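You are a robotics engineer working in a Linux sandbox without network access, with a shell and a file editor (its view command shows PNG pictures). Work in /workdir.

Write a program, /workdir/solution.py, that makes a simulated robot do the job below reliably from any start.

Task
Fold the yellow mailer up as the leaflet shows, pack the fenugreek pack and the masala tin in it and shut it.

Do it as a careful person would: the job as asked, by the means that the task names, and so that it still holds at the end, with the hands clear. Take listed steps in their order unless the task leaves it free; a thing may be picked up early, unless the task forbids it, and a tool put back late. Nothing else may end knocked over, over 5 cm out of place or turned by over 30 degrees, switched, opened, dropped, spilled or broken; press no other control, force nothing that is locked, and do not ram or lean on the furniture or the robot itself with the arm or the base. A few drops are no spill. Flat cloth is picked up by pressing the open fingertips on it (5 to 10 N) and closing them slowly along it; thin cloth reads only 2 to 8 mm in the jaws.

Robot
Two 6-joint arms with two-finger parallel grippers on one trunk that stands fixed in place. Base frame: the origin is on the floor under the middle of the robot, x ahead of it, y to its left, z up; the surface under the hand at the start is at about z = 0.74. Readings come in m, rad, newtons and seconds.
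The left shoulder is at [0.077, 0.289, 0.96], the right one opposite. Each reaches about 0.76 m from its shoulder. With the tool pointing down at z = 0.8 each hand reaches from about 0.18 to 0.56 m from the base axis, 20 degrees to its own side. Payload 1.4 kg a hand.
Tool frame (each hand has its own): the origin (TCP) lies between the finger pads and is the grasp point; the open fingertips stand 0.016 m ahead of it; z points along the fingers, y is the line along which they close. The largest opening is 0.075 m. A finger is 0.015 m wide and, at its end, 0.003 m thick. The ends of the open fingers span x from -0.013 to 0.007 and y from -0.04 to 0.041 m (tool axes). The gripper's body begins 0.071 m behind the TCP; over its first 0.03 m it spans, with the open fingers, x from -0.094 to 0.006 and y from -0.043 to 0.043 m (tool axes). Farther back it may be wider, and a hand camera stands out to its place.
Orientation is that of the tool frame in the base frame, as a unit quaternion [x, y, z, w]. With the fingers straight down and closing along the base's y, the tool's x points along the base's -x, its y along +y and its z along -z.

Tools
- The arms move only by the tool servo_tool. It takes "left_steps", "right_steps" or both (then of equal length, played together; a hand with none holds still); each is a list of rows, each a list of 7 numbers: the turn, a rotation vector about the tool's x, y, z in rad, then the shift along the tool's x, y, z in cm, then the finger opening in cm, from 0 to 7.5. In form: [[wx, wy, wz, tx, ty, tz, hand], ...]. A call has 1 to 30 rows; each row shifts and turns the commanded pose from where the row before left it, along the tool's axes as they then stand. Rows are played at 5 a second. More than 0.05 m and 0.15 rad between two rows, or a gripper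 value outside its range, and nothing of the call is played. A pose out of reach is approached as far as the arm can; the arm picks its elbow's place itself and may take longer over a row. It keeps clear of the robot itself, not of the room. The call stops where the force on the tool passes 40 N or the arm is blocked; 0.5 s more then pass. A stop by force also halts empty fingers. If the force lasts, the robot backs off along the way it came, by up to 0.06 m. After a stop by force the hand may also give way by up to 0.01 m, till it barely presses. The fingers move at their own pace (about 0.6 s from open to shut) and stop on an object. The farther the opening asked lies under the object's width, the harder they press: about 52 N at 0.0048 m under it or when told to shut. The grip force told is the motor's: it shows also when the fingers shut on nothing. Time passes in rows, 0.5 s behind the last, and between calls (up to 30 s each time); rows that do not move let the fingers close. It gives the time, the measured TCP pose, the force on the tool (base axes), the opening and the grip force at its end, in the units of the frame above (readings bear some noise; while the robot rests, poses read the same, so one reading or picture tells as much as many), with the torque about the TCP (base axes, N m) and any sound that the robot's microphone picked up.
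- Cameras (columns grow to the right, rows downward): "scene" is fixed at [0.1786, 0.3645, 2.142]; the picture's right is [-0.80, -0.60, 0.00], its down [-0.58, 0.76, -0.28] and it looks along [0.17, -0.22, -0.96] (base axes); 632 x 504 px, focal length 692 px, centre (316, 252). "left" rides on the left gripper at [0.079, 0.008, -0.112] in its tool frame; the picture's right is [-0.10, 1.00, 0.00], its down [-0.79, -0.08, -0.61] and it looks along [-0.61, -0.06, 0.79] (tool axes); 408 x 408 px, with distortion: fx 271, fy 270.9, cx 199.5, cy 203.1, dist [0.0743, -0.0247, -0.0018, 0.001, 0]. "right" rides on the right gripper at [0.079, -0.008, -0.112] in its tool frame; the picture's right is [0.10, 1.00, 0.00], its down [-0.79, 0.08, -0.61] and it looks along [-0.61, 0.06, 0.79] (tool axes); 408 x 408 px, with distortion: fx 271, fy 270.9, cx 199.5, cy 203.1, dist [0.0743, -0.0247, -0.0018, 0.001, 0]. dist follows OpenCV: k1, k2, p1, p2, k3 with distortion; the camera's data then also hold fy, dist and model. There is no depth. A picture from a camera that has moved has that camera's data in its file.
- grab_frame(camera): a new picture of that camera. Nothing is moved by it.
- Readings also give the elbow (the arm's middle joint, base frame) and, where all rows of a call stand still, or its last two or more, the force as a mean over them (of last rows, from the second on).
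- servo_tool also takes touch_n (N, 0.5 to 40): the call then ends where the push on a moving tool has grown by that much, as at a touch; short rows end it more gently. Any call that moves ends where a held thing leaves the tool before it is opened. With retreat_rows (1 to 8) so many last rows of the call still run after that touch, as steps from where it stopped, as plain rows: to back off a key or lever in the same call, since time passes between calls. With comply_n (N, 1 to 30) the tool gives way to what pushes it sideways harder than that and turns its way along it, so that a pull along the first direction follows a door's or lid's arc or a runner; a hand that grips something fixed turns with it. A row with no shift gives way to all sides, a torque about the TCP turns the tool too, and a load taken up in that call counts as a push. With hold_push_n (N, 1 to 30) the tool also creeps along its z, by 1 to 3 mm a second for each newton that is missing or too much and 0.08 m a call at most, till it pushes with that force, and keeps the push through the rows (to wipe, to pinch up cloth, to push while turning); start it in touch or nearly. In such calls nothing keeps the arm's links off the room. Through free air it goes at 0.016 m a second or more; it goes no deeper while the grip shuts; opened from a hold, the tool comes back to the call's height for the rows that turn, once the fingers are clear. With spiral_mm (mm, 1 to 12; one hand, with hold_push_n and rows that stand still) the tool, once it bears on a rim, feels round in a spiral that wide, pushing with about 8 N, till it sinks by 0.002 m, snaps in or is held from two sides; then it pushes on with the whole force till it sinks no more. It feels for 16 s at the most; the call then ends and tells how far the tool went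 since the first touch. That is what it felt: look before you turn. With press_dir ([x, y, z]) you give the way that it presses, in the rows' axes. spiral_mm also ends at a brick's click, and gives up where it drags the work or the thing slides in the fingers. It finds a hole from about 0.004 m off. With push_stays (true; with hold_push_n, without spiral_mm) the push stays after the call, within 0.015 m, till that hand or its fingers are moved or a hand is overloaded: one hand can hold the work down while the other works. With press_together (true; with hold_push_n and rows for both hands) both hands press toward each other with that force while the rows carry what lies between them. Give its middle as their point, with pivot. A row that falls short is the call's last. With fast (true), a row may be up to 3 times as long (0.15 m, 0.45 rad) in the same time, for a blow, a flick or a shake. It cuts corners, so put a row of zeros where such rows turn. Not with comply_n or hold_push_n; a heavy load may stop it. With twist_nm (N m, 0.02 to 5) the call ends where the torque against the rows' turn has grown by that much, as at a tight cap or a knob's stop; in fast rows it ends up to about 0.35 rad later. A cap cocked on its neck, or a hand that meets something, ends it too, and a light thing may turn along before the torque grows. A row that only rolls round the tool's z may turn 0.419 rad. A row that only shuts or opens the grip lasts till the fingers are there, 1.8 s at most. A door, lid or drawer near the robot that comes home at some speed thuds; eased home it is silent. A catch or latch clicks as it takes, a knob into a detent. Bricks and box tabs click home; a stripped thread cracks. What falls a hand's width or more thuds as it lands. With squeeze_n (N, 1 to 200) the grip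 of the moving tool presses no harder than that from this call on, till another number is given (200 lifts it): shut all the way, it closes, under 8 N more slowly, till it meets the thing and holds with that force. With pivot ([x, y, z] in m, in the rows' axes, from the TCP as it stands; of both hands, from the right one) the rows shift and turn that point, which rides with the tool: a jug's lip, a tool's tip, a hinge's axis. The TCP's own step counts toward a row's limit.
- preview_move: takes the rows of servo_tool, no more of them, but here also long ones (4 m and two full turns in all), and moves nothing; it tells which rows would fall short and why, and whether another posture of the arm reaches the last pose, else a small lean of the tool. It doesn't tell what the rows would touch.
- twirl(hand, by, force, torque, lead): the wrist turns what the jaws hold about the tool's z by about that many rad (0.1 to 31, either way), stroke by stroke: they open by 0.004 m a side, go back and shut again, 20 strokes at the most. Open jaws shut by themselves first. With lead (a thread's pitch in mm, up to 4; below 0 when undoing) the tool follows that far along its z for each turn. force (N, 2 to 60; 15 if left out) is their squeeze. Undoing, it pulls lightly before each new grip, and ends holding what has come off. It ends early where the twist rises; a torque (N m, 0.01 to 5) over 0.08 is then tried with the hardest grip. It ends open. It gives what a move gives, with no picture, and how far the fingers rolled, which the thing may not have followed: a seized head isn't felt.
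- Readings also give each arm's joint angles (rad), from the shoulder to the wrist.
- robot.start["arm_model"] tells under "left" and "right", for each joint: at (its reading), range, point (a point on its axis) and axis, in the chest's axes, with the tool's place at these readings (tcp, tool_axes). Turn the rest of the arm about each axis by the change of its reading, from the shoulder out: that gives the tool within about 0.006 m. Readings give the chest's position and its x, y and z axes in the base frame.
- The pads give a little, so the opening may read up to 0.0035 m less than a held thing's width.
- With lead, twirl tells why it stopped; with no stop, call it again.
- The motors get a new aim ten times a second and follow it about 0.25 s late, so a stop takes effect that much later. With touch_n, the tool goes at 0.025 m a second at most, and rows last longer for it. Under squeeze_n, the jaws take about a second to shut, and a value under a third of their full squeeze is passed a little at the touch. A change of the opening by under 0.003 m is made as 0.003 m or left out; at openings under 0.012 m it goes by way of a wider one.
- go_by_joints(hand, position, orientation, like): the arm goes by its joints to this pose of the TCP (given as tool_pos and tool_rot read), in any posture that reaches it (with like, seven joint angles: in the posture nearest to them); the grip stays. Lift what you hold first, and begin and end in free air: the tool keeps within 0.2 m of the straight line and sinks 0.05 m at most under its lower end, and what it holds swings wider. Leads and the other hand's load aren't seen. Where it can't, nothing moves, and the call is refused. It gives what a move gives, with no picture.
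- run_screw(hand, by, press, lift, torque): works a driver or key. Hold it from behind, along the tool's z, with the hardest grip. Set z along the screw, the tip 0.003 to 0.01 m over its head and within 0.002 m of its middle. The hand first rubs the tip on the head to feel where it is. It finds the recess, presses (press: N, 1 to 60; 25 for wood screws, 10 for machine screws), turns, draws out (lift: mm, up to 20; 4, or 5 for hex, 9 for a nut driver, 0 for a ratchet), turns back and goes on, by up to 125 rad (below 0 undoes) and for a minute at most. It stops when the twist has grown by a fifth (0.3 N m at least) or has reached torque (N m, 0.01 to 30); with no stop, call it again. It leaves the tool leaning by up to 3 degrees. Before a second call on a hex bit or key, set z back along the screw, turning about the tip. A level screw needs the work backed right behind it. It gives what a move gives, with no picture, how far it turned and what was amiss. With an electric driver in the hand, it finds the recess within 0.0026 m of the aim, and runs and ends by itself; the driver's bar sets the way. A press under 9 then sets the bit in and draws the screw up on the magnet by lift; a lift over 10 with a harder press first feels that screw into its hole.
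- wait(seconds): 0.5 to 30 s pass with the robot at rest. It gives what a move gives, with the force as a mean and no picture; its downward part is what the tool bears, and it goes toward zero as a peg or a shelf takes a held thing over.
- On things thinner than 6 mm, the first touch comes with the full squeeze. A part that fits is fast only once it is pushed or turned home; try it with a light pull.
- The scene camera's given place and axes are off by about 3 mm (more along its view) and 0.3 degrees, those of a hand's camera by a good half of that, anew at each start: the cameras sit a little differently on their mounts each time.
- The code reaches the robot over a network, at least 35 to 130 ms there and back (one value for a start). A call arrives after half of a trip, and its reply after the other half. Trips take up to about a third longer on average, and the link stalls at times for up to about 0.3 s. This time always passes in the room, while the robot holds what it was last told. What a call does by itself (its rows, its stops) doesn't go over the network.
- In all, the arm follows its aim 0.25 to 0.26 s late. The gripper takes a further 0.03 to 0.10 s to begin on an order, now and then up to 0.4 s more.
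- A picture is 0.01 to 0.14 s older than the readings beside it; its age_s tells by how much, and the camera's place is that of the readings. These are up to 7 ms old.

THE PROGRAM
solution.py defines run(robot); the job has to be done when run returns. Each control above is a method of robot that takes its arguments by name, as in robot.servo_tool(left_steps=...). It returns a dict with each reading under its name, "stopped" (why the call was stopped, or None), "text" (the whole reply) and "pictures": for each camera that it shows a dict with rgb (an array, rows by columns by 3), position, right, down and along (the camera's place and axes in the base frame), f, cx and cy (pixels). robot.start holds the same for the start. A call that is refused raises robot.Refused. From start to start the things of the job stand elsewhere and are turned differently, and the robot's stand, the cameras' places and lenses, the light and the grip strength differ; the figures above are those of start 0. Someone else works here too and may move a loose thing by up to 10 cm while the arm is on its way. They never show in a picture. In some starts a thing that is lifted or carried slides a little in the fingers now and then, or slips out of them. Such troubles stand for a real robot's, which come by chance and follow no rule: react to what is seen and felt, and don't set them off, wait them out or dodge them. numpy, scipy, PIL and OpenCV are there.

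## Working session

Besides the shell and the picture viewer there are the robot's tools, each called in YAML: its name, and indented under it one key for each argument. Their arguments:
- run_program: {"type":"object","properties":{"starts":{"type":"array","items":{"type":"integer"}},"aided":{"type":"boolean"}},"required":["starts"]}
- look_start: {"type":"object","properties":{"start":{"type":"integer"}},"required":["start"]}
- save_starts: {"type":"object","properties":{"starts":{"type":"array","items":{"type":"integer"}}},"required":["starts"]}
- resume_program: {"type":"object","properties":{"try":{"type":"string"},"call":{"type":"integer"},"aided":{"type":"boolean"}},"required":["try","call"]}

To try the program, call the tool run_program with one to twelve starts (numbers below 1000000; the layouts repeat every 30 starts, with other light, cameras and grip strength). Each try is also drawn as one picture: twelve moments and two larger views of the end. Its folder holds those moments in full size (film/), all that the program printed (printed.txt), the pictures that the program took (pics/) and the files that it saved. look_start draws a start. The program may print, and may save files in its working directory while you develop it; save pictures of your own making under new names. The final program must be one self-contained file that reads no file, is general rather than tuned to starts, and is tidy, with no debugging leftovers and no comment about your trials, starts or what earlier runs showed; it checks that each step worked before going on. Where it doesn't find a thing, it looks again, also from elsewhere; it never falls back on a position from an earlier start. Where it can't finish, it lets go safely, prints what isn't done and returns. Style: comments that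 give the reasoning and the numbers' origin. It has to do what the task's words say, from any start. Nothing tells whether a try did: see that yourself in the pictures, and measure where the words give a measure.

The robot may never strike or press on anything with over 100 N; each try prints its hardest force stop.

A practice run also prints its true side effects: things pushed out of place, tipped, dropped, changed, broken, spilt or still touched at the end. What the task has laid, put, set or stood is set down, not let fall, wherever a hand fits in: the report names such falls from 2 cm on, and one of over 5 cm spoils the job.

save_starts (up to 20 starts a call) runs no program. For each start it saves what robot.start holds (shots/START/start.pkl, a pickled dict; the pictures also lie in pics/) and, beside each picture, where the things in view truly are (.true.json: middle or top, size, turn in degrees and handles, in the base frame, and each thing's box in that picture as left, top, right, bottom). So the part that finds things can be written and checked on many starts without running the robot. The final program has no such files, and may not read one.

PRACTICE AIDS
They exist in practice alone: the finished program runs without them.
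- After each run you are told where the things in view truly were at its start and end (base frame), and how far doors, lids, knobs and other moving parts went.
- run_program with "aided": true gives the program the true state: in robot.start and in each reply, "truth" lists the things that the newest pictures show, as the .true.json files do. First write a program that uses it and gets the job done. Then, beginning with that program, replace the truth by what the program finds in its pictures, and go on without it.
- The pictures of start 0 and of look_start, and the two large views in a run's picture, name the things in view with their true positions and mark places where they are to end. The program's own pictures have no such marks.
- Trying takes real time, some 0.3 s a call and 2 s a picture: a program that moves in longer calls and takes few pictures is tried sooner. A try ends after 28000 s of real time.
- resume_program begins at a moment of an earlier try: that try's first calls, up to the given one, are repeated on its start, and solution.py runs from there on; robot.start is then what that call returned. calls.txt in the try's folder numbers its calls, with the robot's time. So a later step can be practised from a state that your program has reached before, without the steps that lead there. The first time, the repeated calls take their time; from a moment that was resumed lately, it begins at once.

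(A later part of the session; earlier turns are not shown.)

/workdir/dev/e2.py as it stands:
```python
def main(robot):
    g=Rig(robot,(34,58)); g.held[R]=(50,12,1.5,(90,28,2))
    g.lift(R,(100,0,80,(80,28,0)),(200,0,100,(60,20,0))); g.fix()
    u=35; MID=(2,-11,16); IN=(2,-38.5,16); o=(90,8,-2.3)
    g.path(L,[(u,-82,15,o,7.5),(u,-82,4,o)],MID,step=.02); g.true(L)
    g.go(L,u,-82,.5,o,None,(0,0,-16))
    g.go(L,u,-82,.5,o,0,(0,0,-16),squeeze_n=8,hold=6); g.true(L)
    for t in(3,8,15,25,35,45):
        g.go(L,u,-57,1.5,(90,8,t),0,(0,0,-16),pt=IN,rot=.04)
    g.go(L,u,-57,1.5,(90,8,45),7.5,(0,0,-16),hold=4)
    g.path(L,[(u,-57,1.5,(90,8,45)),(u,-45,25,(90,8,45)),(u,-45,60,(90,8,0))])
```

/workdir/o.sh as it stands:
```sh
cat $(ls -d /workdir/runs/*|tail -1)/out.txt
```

resume_program:
  try: "runs/034_start19"
  call: 58
  aided: true

```text
start 19: the program crashed; ended at 154 s after 13 calls; force stops 0; side effects: spice mailer front is still touched; picture: runs/036_start19/film.png
truly, at the start (base frame, m): yellow mailer middle [0.354, 0.083, 0.741], turned -92.0 degrees; fenugreek pack middle [0.507, -0.314, 0.758], turned -88.0 degrees; yellow mailer inside top [0.358, 0.083, 0.743], turned -92.0 degrees; masala tin middle [0.413, -0.318, 0.758], turned -88.0 degrees; yellow mailer front wall middle [0.261, 0.086, 0.741], turned to 0.0 degrees (shut 90.0, open 0.0); yellow mailer right front ear middle [0.258, -0.042, 0.741], turned to -0.0 degrees (shut 90.0, open 0.0); yellow mailer right outer wall middle [0.35, -0.052, 0.741], turned to 0.0 degrees (shut 90.0, open 0.0); yellow mailer left front ear middle [0.266, 0.213, 0.741], turned to -0.0 degrees (shut 90.0, open 0.0); yellow mailer right inner wall middle [0.348, -0.121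, 0.741], turned to 0.0 degrees (shut 90.0, open 0.0); yellow mailer right wall top middle [0.349, -0.087, 0.741], turned to 0.0 degrees (shut 90.0, open 0.0); yellow mailer left outer wall middle [0.358, 0.218, 0.741], turned to 0.0 degrees (shut 90.0, open 0.0); yellow mailer back wall middle [0.447, 0.08, 0.741], turned to -0.0 degrees (shut 90.0, open 0.0); bamboo board middle [0.46, -0.316, 0.744], turned -88.0 degrees; yellow mailer right back ear middle [0.442, -0.047, 0.741], turned to 0.0 degrees (shut 90.0, open 0.0); yellow mailer left wall top middle [0.359, 0.253, 0.741], turned to 0.0 degrees (shut 90.0, open 0.0); yellow mailer left back ear middle [0.45, 0.208, 0.741], turned to 0.0 degrees (shut 90.0, open 0.0)
truly, at the end (base frame, m): yellow mailer middle [0.359, 0.087, 0.742], turned -87.0 degrees; fenugreek pack middle [0.507, -0.314, 0.758], turned -88.0 degrees; yellow mailer inside top [0.363, 0.087, 0.743], turned -87.0 degrees; yellow mailer front wall middle [0.267, 0.081, 0.744], turned to 4.9 degrees (shut 90.0, open 0.0); yellow mailer left front ear middle [0.26, 0.209, 0.744], turned to 0.1 degrees (shut 90.0, open 0.0); yellow mailer right inner wall middle [0.372, -0.117, 0.742], turned to 0.0 degrees (shut 90.0, open 0.0); yellow mailer right wall top middle [0.369, -0.083, 0.742], turned to 1.1 degrees (shut 90.0, open 0.0); yellow mailer left outer wall middle [0.351, 0.222, 0.742], turned to 0.2 degrees (shut 90.0, open 0.0); yellow mailer right outer wall middle [0.367, -0.048, 0.742], turned to 0.0 degrees (shut 90.0, open 0.0); yellow mailer right back ear middle [0.447, -0.035, 0.766], turned to -0.5 degrees (shut 90.0, open 0.0); yellow mailer left wall top middle [0.349, 0.257, 0.742], turned to 0.7 degrees (shut 90.0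, open 0.0); yellow mailer right front ear middle [0.276, -0.046, 0.745], turned to 1.1 degrees (shut 90.0, open 0.0); yellow mailer back wall middle [0.44, 0.092, 0.767], turned to 52.9 degrees (shut 90.0, open 0.0); yellow mailer right lid wing middle [0.498, -0.02, 0.843], turned to 0.0 degrees (shut 90.0, open 0.0); yellow mailer left back ear middle [0.431, 0.219, 0.766], turned to -0.5 degrees (shut 90.0, open 0.0); yellow mailer left inner wall middle [0.347, 0.291, 0.743], turned to 0.6 degrees (shut 90.0, open 0.0)
truly, parts that move: yellow mailer front wall turns from 90 (shut) to 0 (open) degrees: 0 at the start, 0 to 26.1 on the way, 4.9 at the end; yellow mailer right front ear turns from 90 (shut) to 0 (open) degrees: -0 at the start, -0 to 1.2 on the way, 1.1 at the end; yellow mailer right outer wall turns from 90 (shut) to 0 (open) degrees: 0 at the start, 0 to 0 on the way, 0 at the end; yellow mailer left front ear turns from 90 (shut) to 0 (open) degrees: -0 at the start, -0 to 0.1 on the way, 0.1 at the end; yellow mailer right inner wall turns from 90 (shut) to 0 (open) degrees: 0 at the start, 0 to 0 on the way, 0 at the end; yellow mailer right wall top turns from 90 (shut) to 0 (open) degrees: 0 at the start, 0 to 1.3 on the way, 1.1 at the end; yellow mailer left outer wall turns from 90 (shut) to 0 (open) degrees: 0 at the start, 0 to 0.2 on the way, 0.2 at the end; yellow mailer back wall turns from 90 (shut) to 0 (open) degrees: -0 at the start, -0 to 71.2 on the way, 52.9 at the end
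Traceback (most recent call last):
  File "solution.py", line 141, in run
    try: main(robot)
         ~~~~^^^^^^^
  File "solution.py", line 154, in main
    g.path(L,[(u,-57,1.5,(90,8,45)),(u,-45,25,(90,8,45)),(u,-45,60,(90,8,0))])
    ~~~~~~^^^^^^^^^^^^^^^^^^^^^^^^^^^^^^^^^^^^^^^^^^^^^^^^^^^^^^^^^^^^^^^^^^^^
  File "solution.py", line 128, in path
    def path(s,h,way,pt=None,step=.035,free=False,rot=.09,**kw): return s.play({h:s.plan(h,way,pt,step,free,rot=rot)},**kw)
                                                                                  ~~~~~~^^^^^^^^^^^^^^^^^^^^^^^^^^^^
  File "solution.py", line 125, in plan
    return s.rows(h,W,step,free,**kw)
           ~~~~~~^^^^^^^^^^^^^^^^^^^^
  File "solution.py", line 88, in rows
    if e>1e-3 or (c<K.rng[:,0]).any() or (c>K.rng[:,1]).any(): raise Exception(f'reach {h} {p0} {q} {e}')
                                                               ^^^^^^^^^^^^^^^^^^^^^^^^^^^^^^^^^^^^^^^^^^
Exception: reach left [0.319 0.125 0.767] [ 0.494  1.009  1.302  1.525  1.099 -1.181] 1.0587005638829083e-07
```

```bash
sh /workdir/o.sh | grep -v pic
```

```text
60 l 36 -84 2.8 r -0 -0 -0 F 0 -1 1 w75 |  BW=71
true tip [ 41.864 -86.452   4.842] read [ 36.414 -83.593   2.839] rot [ 1.322  0.269 -0.115] res 0.29 n 76
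62 l 38 -87 -0.3 r -1 0 -0 F 1 -3 21 w75 |  BW=71
63 l 38 -83 -0.7 r -0 0 -0 F 2 -2 21 w62 | B -0 -2 1 0 BW=71
true tip [ 43.218 -85.737   3.096] read [ 37.806 -83.328  -0.749] rot [ 1.544  0.214 -0.351] res 0.17 n 60
65 l 38 -56 0.1 r 0 1 -0 F -1 -1 16 w62 | B -0 -2 1 0 BW=71 FW=5
66 l 37 -56 -0.2 r 1 1 -0 F -0 -3 17 w62 | B -0 -2 -0 0 BW=71 FW=9
67 l 37 -55 -0.2 r 1 1 -1 F -1 -3 16 w61 | B -0 -2 -0 0 BW=71 FW=16
68 l 36 -56 -0.5 r 0 1 -1 F -1 -2 16 w59 |  BW=71 FW=26
69 l 34 -49 -9.0 r 2 -0 -1 F -1 -2 14 w31 | B 1 -4 1 1 BW=66 FW=6
70 l 31 -43 -21.1 r 4 -2 -1 F -1 -2 10 w0 | B 2 -6 -0 1 BW=48 FW=6
71 l 32 -69 3.0 r -4 -0 1 F 1 -2 17 w74 | B 2 -6 1 1 BW=53 FW=5
```

```bash
cd /workdir; ls; ls dev runs | head -100; cat mk.sh o.sh; cat dev/rig4.py
```

```text
dev
mk.sh
o.sh
pics
runs
shots
solution.py
start0
util.py
v
dev:
__pycache__
base0.py
dry.py
e1.py
e2.py
e3.py
fitc.py
fitc2.py
fitc3.py
fitk.py
geo.py
kin0.py
lay.py
rig1.py
rig2.py
rig3.py
rig4.py
show.py
t.py
vis0.py

runs:
003_start19
004_start19
005_start19
006_start3
006_start8
007_start3
008_start19
009_start19
010_start19
011_start19
012_start19
013_start19
014_start19
015_start19
016_start19
017_start19
018_start19
019_start19
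020_start19
021_start19
022_start19
023_start19
024_start19
025_start19
026_start19
027_start19
028_start19
029_start19
030_start19
031_start19
032_start19
033_start19
034_start19
035_start19
036_start19
cd /workdir/dev; cat rig4.py e2.py > ../solution.py; python3 dry.py $1 2>&1 | grep -v '^ *[~^]' | tail -n 12 | grep -v 'in path\|in plan\|in rows\|in go\|def \|return s\|raise Ex'
cat $(ls -d /workdir/runs/*|tail -1)/out.txt
import time,pickle,os,sys,glob
sys.path.insert(0,'/workdir/dev')
from vis0 import *
np.set_printoptions(precision=3,suppress=True,linewidth=170)
LOG=[];MOV=[]
_out=open('out.txt','w')
def say(*a): print(*a,file=_out,flush=True)
def short(n): return ''.join(w[0] for w in n.replace('yellow mailer','').split()).upper() or 'B'
BAND=np.array([7,21,16,12,15,14])/1000
KP=np.array([80,80,80,10,10,10.])
L,R='left','right'
Z3=np.zeros(3); rad=np.radians
D0=np.array([[0,-1,0],[-1,0,0],[0,0,-1.]]).T; MI=np.diag([-1.,1,1]); MT=np.diag([1.,-1,1])
def O(yaw=0,pitch=0,tilt=0,lift=0): return Rx(rad(lift))@Rz(rad(yaw))@Ry(rad(tilt))@Rx(rad(pitch))@D0
BODY=np.array([(85,0,-120,20),(-44,0,-190,32)]+[(x,y,z,0) for x in(-94,8) for y in(-45,45) for z in(-60,-101)])/1000
TIP=(2,0,16); OUTER=(2,-37.5,16)
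def arc(c,r,a): return (c+r*np.cos(rad(a)),r*np.sin(rad(a)))
class Halt(Exception): pass
class Rig:
    dry=False
    def __init__(s,robot,state=None):
        s.held={}; s.r=robot; s.last=robot.start; s.n=0; s.pt={L:(0,0,16),R:(0,0,16)}; s.dq={L:np.zeros(6),R:np.zeros(6)}
        if state:
            if not isinstance(state,str): state=glob.glob('/workdir/runs/%03d_*'%state[0])[0]+'/st/%d.pkl'%state[1]
            d=pickle.load(open(state,'rb'))
            if not isinstance(d['pt'],dict): del d['pt']
            s.__dict__.update(d)
            if not hasattr(s,'F'): s.fix()
            return
        s.mnt={}; s.c={}; s.grip={}; s.K={}; s.off={}; s.ang={}; s.qd={}
        for h in (L,R):
            s.grip[h]=7.5; s.K[h]=Kin(robot.start['arm_model'][h],np.array([0,0,.96])); s.c[h]=s.qm(h); s.qd[h]=s.qm(h); s.off[h]=(np.zeros(3),np.eye(3))
        s.truth(robot.start)
    def save(s,name):
        pickle.dump({k:v for k,v in s.__dict__.items() if k not in('r',)},open(name+'.pkl','wb')); say('CHECKPOINT',name,'call',s.n)
    def keep(s):
        os.makedirs('st',exist_ok=True); pickle.dump({k:v for k,v in s.__dict__.items() if k!='r'},open('st/%d.pkl'%s.n,'wb'))
    def press(s,h,u,v,o,F=16,w=1.5):
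        s.path(h,[(u,v,w+12,o,0),(u,v,w,o)],TIP,quiet=True); s.go(h,u,v,w,o,0,(0,0,-F)); s.held[h]=(u,v,w,o)
    def lift(s,h,*way):
        u,v,w,o=s.held[h]; u,v,_=s.tip(h); s.path(h,[(u,v,w,o),(u,v,w+12,o)]+list(way),quiet=True)
    def drag(s,h,x,y,yaw,u=0,v=0,o=(0,0,0),F=10):
        s.fix(); s.path(h,[(u,v,15,o,7.5),(u,v,1.5,o)],TIP,quiet=True); s.go(h,u,v,1.5,o,None,(0,0,-F),quiet=True)
        p=np.array([x,y,.7415]); Rb=Rz(rad(yaw)); d=Rb.T@(p-s.F[0]); d=d/max(np.linalg.norm(d),.02)*.45*F*[-1 if h==L else 1,1,0]
        s.go(h,u,v,1.5,o,None,d+[0,0,-F],quiet=True); s.F=(p,Rb); s.go(h,u,v,1.5,o,None,d+[0,0,-F],step=.012)
        s.path(h,[(u,v,1.5,o,None,(0,0,-F)),(u,v,1.5,o),(u,v,25,o)])
        if s.dry: s.pb,s.Rb=s.F
        s.fix()
    def true(s,h,vmax=.06):
        cam=s.shot(h,'true')
        if s.dry: return
        pm,Rm=s.read(h); R0,p0=campose(cam); p0=p0+Rm@s.mnt[h]/1000; dp,dR=s.off[h]; cam=dict(cam,position=pm+dp+dR@(p0-pm)); cam['right'],cam['down'],cam['along']=(dR@R0).T
        Rc,pc,res,*_=fit_flat(cam,s.Rb,s.pb,(25,18,12,8,5,4,3,3),vmax); Rt=Rc@R0.T@Rm; pt=Rc@R0.T@(pm-p0)+pc; M=MI if h==L else np.eye(3)
        say('true tip',M@s.F[1].T@(pt+Rt@np.array(s.pt[h])/1000-s.F[0])*1000,'read',s.tip(h),'rot',np.degrees(s.F[1].T@logR(Rc@R0.T@dR.T)),'res %.2f n %d'%(np.median(abs(res)),len(res)))
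    def truth(s,r):
        tr={t['name']:t for t in r.get('truth',[])}
        for k,t in tr.items():
            if 'now' in t: s.ang[short(k)]=t['now']
        if 'yellow mailer' in tr:
            t=tr['yellow mailer']; s.pb=np.array(t['centre'])+[0,0,.0005]; s.Rb=Rz(np.radians(t['yaw'])); s.tilt=t.get('tilt')
            if not hasattr(s,'F'): s.fix()
        s.tr=tr
        return ' '.join(f"{short(k)}={t['now']:.{0 if abs(t['now'])>3 else 1}f}" for k,t in sorted(tr.items()) if 'now' in t and abs(t['now'])>1.5)
    def where(s):
        d=s.F[1].T@(s.pb-s.F[0])*1000; a=np.degrees(logR(s.F[1].T@s.Rb)[2])
        return ('B %.0f %.0f %.0f %.0f'%(*d,a) if max(abs(d).max(),abs(a))>1.1 else '')+(' t%s'%s.tilt if s.tilt else '')
    def fix(s): s.F=(np.r_[s.pb[:2],.7415],s.Rb)
    def qm(s,h): return np.array(s.last[h+'_joint angles'])[J6]
    def read(s,h): return np.array(s.last[h+'_tool_pos']),Rot.from_quat(s.last[h+'_tool_rot']).as_matrix()
    def pose(s,h):
        p,R=s.read(h); return p+s.off[h][0],s.off[h][1]@R
    def tip(s,h):
        p,R=s.pose(h); return s.F[1].T@(p+R@np.array(s.pt[h])/1000-s.F[0])*[-1000 if h==L else 1000,1000,1000]
    def rows(s,h,way,step,free,comp=1.,rot=.09):
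        "way: (p,R,grip,force); force acts at s.pt"
        K=s.K[h]; q=s.qm(h) if free else s.qd[h]; dq=np.zeros(6) if free else s.dq[h]; ff=s.c[h]-q-dq; p0,R0=K.fk(q); pc,Rc=K.fk(s.c[h]); out=[]
        pt=np.array(s.pt[h])/1000; p0=p0+R0@pt; g0=s.grip[h]
        def defl(q,F):
            p,R,P,A=K.fk(q,True); return np.cross(A,p+R@pt-P)@F/KP
        for p,R,g,F in way:
            R=s.off[h][1].T@R; p=np.array(p)-s.off[h][0]+R@pt; dq0=dq
            w=logR(R0.T@R); d=p-p0; df=np.linalg.norm(K.fk(q+defl(q,F)-dq)[0]-K.fk(q)[0])/2
            n=int(max(1,np.ceil(max(df,np.linalg.norm(d))/step),np.ceil(np.linalg.norm(w)/rot)))
            for i in range(1,n+1):
                R0=R0@rv(w/n); p0=p0+d/n
                qn,e=K.ik(p0-R0@pt,R0,q); dn=dq0*(1-i/n)+defl(qn,F)*i/n
                ff=np.clip(ff+8*(qn-q+dn-dq),-BAND*comp,BAND*comp); q=qn; dq=dn; c=q+dq+ff
                if e>1e-3 or (c<K.rng[:,0]).any() or (c>K.rng[:,1]).any(): raise Exception(f'reach {h} {p0} {q} {e}')
                pn,Rn=K.fk(c); X=BODY[:,:3]@Rn.T+pn; m=(X[:,0]-BODY[:,3]-np.interp(X[:,2],[.89,1.03],[.155,.10])).min()
                if m<0: raise Exception(f'body {h} {m} {p0}')
                ww=logR(Rc.T@Rn); dd=pn-pc; m=int(max(1,np.ceil(np.linalg.norm(dd)/.049),np.ceil(np.linalg.norm(ww)/.148)))
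                for j in range(m):
                    out.append([float(x) for x in list(ww/m)+list(Rc.T@dd/m*100)+[g0+(g-g0)*i/n]]); Rc=Rc@rv(ww/m)
                pc=pn
            g0=g
        s.c[h]=c; s.grip[h]=g; s.qd[h]=q; s.dq[h]=dq
        return out
    def play(s,rows,hold=2,quiet=False,**kw):
        n=max(map(len,rows.values()))+hold
        rows={h:r+[[0]*6+[s.grip[h]]]*(n-len(r)) for h,r in rows.items()}
        for i in range(0,n,30):
            s.last=s.r.servo_tool(**{h+'_steps':r[i:i+30] for h,r in rows.items()},**kw); s.n+=1
            extra=[l for l in s.last['text'].split('\n') if not l.startswith(('t:','left_','right_','left joints','right joints','chest','stops so'))]
            if extra or s.last['stopped']: say('!!',extra)
            if 'now the measured' in s.last['text'] or 'out of reach' in s.last['text']:
                for h in rows: s.c[h]=s.qm(h); s.qd[h]=s.qm(h); s.dq[h]=np.zeros(6)
                say(s.n,'STOP',s.where(),s.truth(s.last)); s.keep(); raise Halt()
        a=s.truth(s.last); f=lambda v:' '.join('%.0f'%x for x in v); o=[]
        for h in rows:
            MOV.append((h,s.c[h],s.qd[h],s.dq[h],s.qm(h),s.last[h+'_ft_force'],s.last[h+'_moment']))
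            pm,Rm=s.read(h); p,R=s.K[h].fk(s.qd[h])
            o+=[h[0],'%.0f %.0f %.1f'%tuple(s.tip(h)),'r',f(np.degrees(s.F[1].T@logR(Rm@R.T))),'F',f(s.F[1].T@s.last[h+'_ft_force']),'w%.0f'%(1000*s.last[h+'_gripper_width']),'|']
        if not quiet: say(s.n,*o,s.where(),a)
        s.keep()
        return s.last
    def plan(s,h,way,pt=None,step=.035,free=False,**kw):
        "way: (u,v,w,(yaw,pitch,tilt)[,grip[,force]]) in the box frame, mirrored for the left hand"
        M,T=(MI,MT) if h==L else (np.eye(3),np.eye(3))
        if pt is not None: s.pt[h]=T@np.array(pt,float)
        W=[]; g=s.grip[h]; pb,Rb=s.F
        for w in way:
            if len(w)>4 and w[4] is not None: g=w[4]
            R=Rb@M@O(*w[3])@T
            W.append((pb+Rb@M@np.array(w[:3])/1000-R@np.array(s.pt[h])/1000,R,g,Rb@M@np.array(w[5]) if len(w)>5 else Z3))
        return s.rows(h,W,step,free,**kw)
    def both(s,a,b,pt=None,step=.035,free=False,**kw): return s.play({L:s.plan(L,a,pt,step,free),R:s.plan(R,b,pt,step,free)},**kw)
    def ns(s): return s.last
    def path(s,h,way,pt=None,step=.035,free=False,rot=.09,**kw): return s.play({h:s.plan(h,way,pt,step,free,rot=rot)},**kw)
    def go(s,h,*w,**kw): return s.path(h,[w],**kw)
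    def shot(s,c,tag=''):
        r=s.r.grab_frame(camera=c); s.n+=1
        LOG.append((tag,c,{k:v for k,v in s.last.items() if k!='pictures'},r))
        say(s.n,'pic',len(LOG)-1,c,tag,s.truth(r))
        s.keep(); return r['pictures'][c]
    def wait(s,t): s.last=s.r.wait(seconds=t); s.n+=1; say(s.n,'wait',s.truth(s.last))
    def cal(s,h):
        cam=s.shot(h,'cal'); Rc,pc,res,*_=fit_flat(cam,s.Rb,s.pb); R0,p0=campose(cam); pm,Rm=s.read(h)
        e=mount(s.last,h,cam)[1]; p0=p0+Rm@e/1000; s.mnt[h]=e
        s.off[h]=(Rc@R0.T@(pm-p0)+pc-pm,Rc@R0.T); say('cal',h,s.off[h][0]*1000,np.median(abs(res)))
def run(robot):
    try: main(robot)
    except Halt: pass
    finally: pickle.dump((robot.start,LOG,MOV),open('log.pkl','wb'))
```

```bash
cd /workdir; cat dev/e2.py; cat dev/kin0.py; cat dev/vis0.py; cat dev/dry.py; cat dev/show.py
```

```text
def main(robot):
    g=Rig(robot,(34,58)); g.held[R]=(50,12,1.5,(90,28,2))
    g.lift(R,(100,0,80,(80,28,0)),(200,0,100,(60,20,0))); g.fix()
    u=35; MID=(2,-11,16); IN=(2,-38.5,16); o=(90,8,-2.3)
    g.path(L,[(u,-82,15,o,7.5),(u,-82,4,o)],MID,step=.02); g.true(L)
    g.go(L,u,-82,.5,o,None,(0,0,-16))
    g.go(L,u,-82,.5,o,0,(0,0,-16),squeeze_n=8,hold=6); g.true(L)
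    for t in(3,8,15,25,35,45):
        g.go(L,u,-57,1.5,(90,8,t),0,(0,0,-16),pt=IN,rot=.04)
    g.go(L,u,-57,1.5,(90,8,45),7.5,(0,0,-16),hold=4)
    g.path(L,[(u,-57,1.5,(90,8,45)),(u,-45,25,(90,8,45)),(u,-45,60,(90,8,0))])
import numpy as np
from scipy.spatial.transform import Rotation as Rot
def rv(v):
    v=np.asarray(v,float); a=np.linalg.norm(v)
    if a<1e-12: return np.eye(3)
    k=v/a; K=np.array([[0,-k[2],k[1]],[k[2],0,-k[0]],[-k[1],k[0],0]])
    return np.eye(3)+np.sin(a)*K+(1-np.cos(a))*K@K
def logR(R): return Rot.from_matrix(R).as_rotvec()
def Rz(a): return rv([0,0,a])
def Ry(a): return rv([0,a,0])
def Rx(a): return rv([a,0,0])
DOWN=np.diag([-1.,1.,-1.])
J6=[0,1,3,4,5,6]
class Kin:
    def __init__(s,m,chest):
        s.at=np.array(m['at'])[J6]; s.rng=np.array(m['range'])[J6]
        s.pt=np.array(m['point'])[J6]+chest; ax=np.array(m['axis'])[J6]; s.ax=ax/np.linalg.norm(ax,axis=1)[:,None]
        s.tcp=np.array(m['tcp'])+chest; s.R=Rot.from_matrix(np.array(m['tool_axes']).T).as_matrix()
    def fk(s,q,full=False):
        R=np.eye(3); t=np.zeros(3); P=[];A=[]
        for i in range(6):
            P.append(R@s.pt[i]+t); A.append(R@s.ax[i])
            Ri=rv(s.ax[i]*(q[i]-s.at[i])); t=t+R@(s.pt[i]-Ri@s.pt[i]); R=R@Ri
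        p=R@s.tcp+t
        if full: return p,R@s.R,np.array(P),np.array(A)
        return p,R@s.R
    def jac(s,q):
        p,R,P,A=s.fk(q,True)
        return p,R,np.vstack([np.cross(A,p-P).T,A.T])
    def ik(s,p,R,q0,clip=False):
        q=np.array(q0,float)
        for i in range(40):
            pc,Rc,J=s.jac(q); e=np.r_[p-pc,logR(R@Rc.T)]
            if np.abs(e).max()<1e-5: break
            d=np.linalg.solve(J.T@J+1e-4*np.eye(6),J.T@e); d*=min(1,0.4/np.abs(d).max()); q+=d
        return q,np.abs(e).max()
import numpy as np, cv2
from kin0 import *
from scipy.optimize import least_squares
half=[(0,-114.5),(7,-117.5),(10,-124.5),(100,-124.5),(100,-122),(133,-119),(157,-106),(157,-70),(153,-66),(103,-66),(103,-61.5),(166.5,-61.5),(166.5,-58.5),(235,-56),(235,56),(166.5,58.5),(166.5,61.5),(103,61.5),(103,66),(153,66),(157,70),(157,106),(133,119),(100,122),(100,125),(92,125),(110,135),(130,156),(146,180),(146,217),(92,236),(92,243),(87,243),(87,280),(81,294),(67,300),(0,300)]
OUT=np.array(half+[(-u,v) for u,v in half[-2:0:-1]])/1000
SL=[np.array([(su*94,sv*18),(su*100,sv*18),(su*100,sv*45),(su*94,sv*45)][::(-1 if su*sv>0 else 1)])/1000 for su in (1,-1) for sv in (1,-1)]
def samples(polys,d=0.004):
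    P=[];N=[];I=[]
    for k,poly in enumerate(polys):
        for i in range(len(poly)):
            a,b=poly[i],poly[(i+1)%len(poly)]; L=np.linalg.norm(b-a)
            if L<0.006: continue
            n=max(1,int(L/d)); t=(b-a)/L
            for f in (np.arange(n)+.5)/n: P.append(a+(b-a)*f); N.append([t[1],-t[0]]); I.append((k,i))
    return np.array(P),np.array(N),np.array(I)
def proj(cam,Rc,pc,P):
    d=(P-pc)@Rc; z=np.maximum(d[...,2],1e-3); x=d[...,0]/z;y=d[...,1]/z
    if cam.get('dist') is not None:
        k1,k2,p1,p2,k3=cam['dist']; r2=np.minimum(x*x+y*y,1.6)
        g=1+k1*r2+k2*r2*r2+k3*r2**3
        x,y=x*g+2*p1*x*y+p2*(r2+2*x*x), y*g+p1*(r2+2*y*y)+2*p2*x*y
    return np.stack([cam['f']*x+cam['cx'],cam.get('fy',cam['f'])*y+cam['cy']],-1)
def campose(cam): return Rot.from_matrix(np.array([cam['right'],cam['down'],cam['along']]).T).as_matrix(),np.array(cam['position'])
def fit_flat(cam,Rb,pb,ranges=(40,30,20,12,8,5,4,3,3),vmax=1):
    Rc,pc=campose(cam); rgb=cv2.GaussianBlur(cam['rgb'].astype(np.float32),(0,0),0.7)
    Y=(np.minimum(rgb[...,0],rgb[...,1]*1.15)-rgb[...,2]); V=rgb.max(2)
    dark=cv2.dilate(cv2.morphologyEx((V<75).astype(np.uint8),cv2.MORPH_OPEN,np.ones((7,7),np.uint8)),np.ones((7,7),np.uint8)).astype(np.float32)
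    P,N,I=samples([OUT]+SL); k=P[:,1]<vmax; P,N,I=P[k],N[k],I[k]; P3=np.c_[P,np.full(len(P),.0015)]@Rb.T+pb; N3=np.c_[N,np.zeros(len(P))]@Rb.T
    H,W=Y.shape
    for r in ranges:
        q=proj(cam,Rc,pc,P3); t=proj(cam,Rc,pc,P3+np.cross([0,0,1],N3)*1e-3)-q; t/=np.linalg.norm(t,axis=1)[:,None]+1e-9
        n=np.c_[t[:,1],-t[:,0]]; o=proj(cam,Rc,pc,P3+N3*1e-3)-q; sc=(n*o).sum(1); n*=np.sign(sc)[:,None]
        s=np.arange(-r-1,r+1.1,.5); S=(q[:,None]+n[:,None]*s[None,:,None]).astype(np.float32)
        pr=cv2.remap(Y,S[...,0],S[...,1],cv2.INTER_LINEAR,borderMode=cv2.BORDER_REPLICATE); dk=cv2.remap(dark,S[...,0],S[...,1],cv2.INTER_NEAREST,borderValue=1)
        g=(pr[:,:-4]-pr[:,4:])*(dk[:,2:-2]<.5); sm=s[2:-2]
        k=np.argmax(g*np.exp(-.5*(sm/r/1.2)**2),1); k=np.clip(k,1,len(sm)-2); ii=np.arange(len(k))
        a,b,c=g[ii,k-1],g[ii,k],g[ii,k+1]; off=sm[k]+.5*np.clip(.5*(a-c)/(a-2*b+c-1e-6),-1,1)
        ok=(b>18)&(q[:,0]>2)&(q[:,0]<W-3)&(q[:,1]>2)&(q[:,1]<H-3)&(dk[:,len(s)//2]<.5)
        tg=q+n*off[:,None]
        f=lambda x:((proj(cam,rv(x[:3])@Rc,pc+x[3:],P3[ok])-tg[ok])*n[ok]).sum(1)
        x=least_squares(lambda x:np.r_[f(x),x[:3]*r*4,x[3:]*r*30],np.zeros(6),loss='cauchy',f_scale=max(.7,r/5)).x
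        Rc=rv(x[:3])@Rc; pc=pc+x[3:]
    res=f(x)
    return Rc,pc,res,I[ok],-res/np.abs(sc[ok]),tg[ok]
def apex(cam,q):
    V=cam['rgb'].astype(np.float32)[...,:2].mean(2); x,y=np.round(q).astype(int); k=4
    w=cv2.resize(V[y-16:y+24,x-16:x+16],None,fx=k,fy=k,interpolation=cv2.INTER_CUBIC)
    lo,hi=np.percentile(w,3),np.median(w[:20]); 
    if hi-lo<50: return None
    m=(w<(lo+hi)/2).astype(np.uint8); m=cv2.morphologyEx(m,cv2.MORPH_OPEN,np.ones((7,7),np.uint8)); n,lab=cv2.connectedComponents(m)
    b=np.bincount(lab[-1],minlength=2)[1:].argmax()+1; r,c=np.nonzero(lab==b)
    if len(r)==0 or r.min()<2: return None
    s=r<r.min()+4*k
    return np.array([x-16+(c[s].mean()+.5)/k-.5,y-16+(r.min())/k-.5])
def mount(r,h,cam):
    p=np.array(r[h+'_tool_pos']); R=Rot.from_quat(r[h+'_tool_rot']).as_matrix(); Rc,pc=campose(cam); Rm=R.T@Rc; pm=R.T@(pc-p); w=r[h+'_gripper_width']/2+.0015
    P=np.array([(.0065,s*w,.0153) for s in(-1,1)]); A=[apex(cam,q) for q in proj(cam,Rm,pm,P)]
    if any(a is None for a in A): return pm,None,None
    x=least_squares(lambda x:(proj(cam,Rm,pm+x,P)-A).ravel(),np.zeros(3)); return pm,x.x*1000,np.abs(x.fun).max()
import sys,os,json,pickle,runpy
os.makedirs('/tmp/dry',exist_ok=True); os.chdir('/tmp/dry'); sys.path.insert(0,'/workdir')
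from util import load
G=runpy.run_path('/workdir/solution.py'); Rig=G['Rig']; np=G['np']
st,tr=load(int(sys.argv[1]) if len(sys.argv)>1 else 19); st['truth']=list(tr.values()) if isinstance(tr,dict) else tr
class Rb: start=st; Refused=Exception
T=[0]
def play(s,rows,**kw): T[0]+=max(map(len,rows.values()))*.2+.9; return s.last
Rig.play=play; Rig.shot=lambda *a,**k:None; Rig.wait=lambda *a:None; Rig.cal=lambda *a:None; Rig.save=lambda *a:None; Rig.qm=lambda s,h:s.qd[h] if h in getattr(s,'qd',{}) else np.array(st[h+'_joint angles'])[G['J6']]
Rig.read=lambda s,h:s.K[h].fk(s.qd[h]); Rig.dry=True
G['main'](Rb()); print('dry ok %.0f s'%T[0])
import sys,pickle,glob,cv2,numpy as np
# usage: show.py run idx... [-c x0,y0,x1,y1] [-s scale] [-n cols]
a=sys.argv[1:]; crop=None; sc=1; nc=4
for f in ('-c','-s','-n'):
    if f in a:
        i=a.index(f); v=a[i+1]; del a[i:i+2]
        if f=='-c': crop=list(map(int,v.split(',')))
        if f=='-s': sc=float(v)
        if f=='-n': nc=int(v)
d=sorted(glob.glob('/workdir/runs/*'))[-1] if a[0]=='-' else glob.glob(f'/workdir/runs/{int(a[0]):03d}_*')[0]
LOG=pickle.load(open(d+'/log.pkl','rb'))[1]
ims=[]
for i in (map(int,a[1:]) if len(a)>1 else range(len(LOG))):
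    tag,c,rd,r=LOG[i][:4]; im=r['pictures'][c]['rgb'][...,::-1]
    if c=='scene':
        sys.path.insert(0,'/workdir'); from util import project
        tr={t['name']:t for t in r.get('truth',[])}
        p=tr['yellow mailer']['centre'] if 'yellow mailer' in tr else [.38,.1,.74]
        q=project(r['pictures'][c],np.array(p)+[0,0,.03]); f=r['pictures'][c]['f']/np.linalg.norm(np.array(p)-r['pictures'][c]['position'])
        k=408/(f*.56); im=cv2.warpAffine(im,np.array([[k,0,204-k*q[0]],[0,k,204-k*q[1]]]),(408,408),flags=cv2.INTER_CUBIC)
    if crop: im=im[crop[1]:crop[3],crop[0]:crop[2]]
    im=cv2.resize(im,None,fx=sc,fy=sc,interpolation=cv2.INTER_CUBIC); im=(255*(im/255.)**.8).astype(np.uint8)
    cv2.putText(im,f'{i} {c[0]} {tag}',(4,16),0,.55,(0,0,255),2); ims.append(im)
while len(ims)%nc and len(ims)>nc: ims.append(ims[0]*0)
cv2.imwrite('/workdir/v/a.png',np.vstack([np.hstack(ims[k:k+nc]) for k in range(0,len(ims),nc)]))
```

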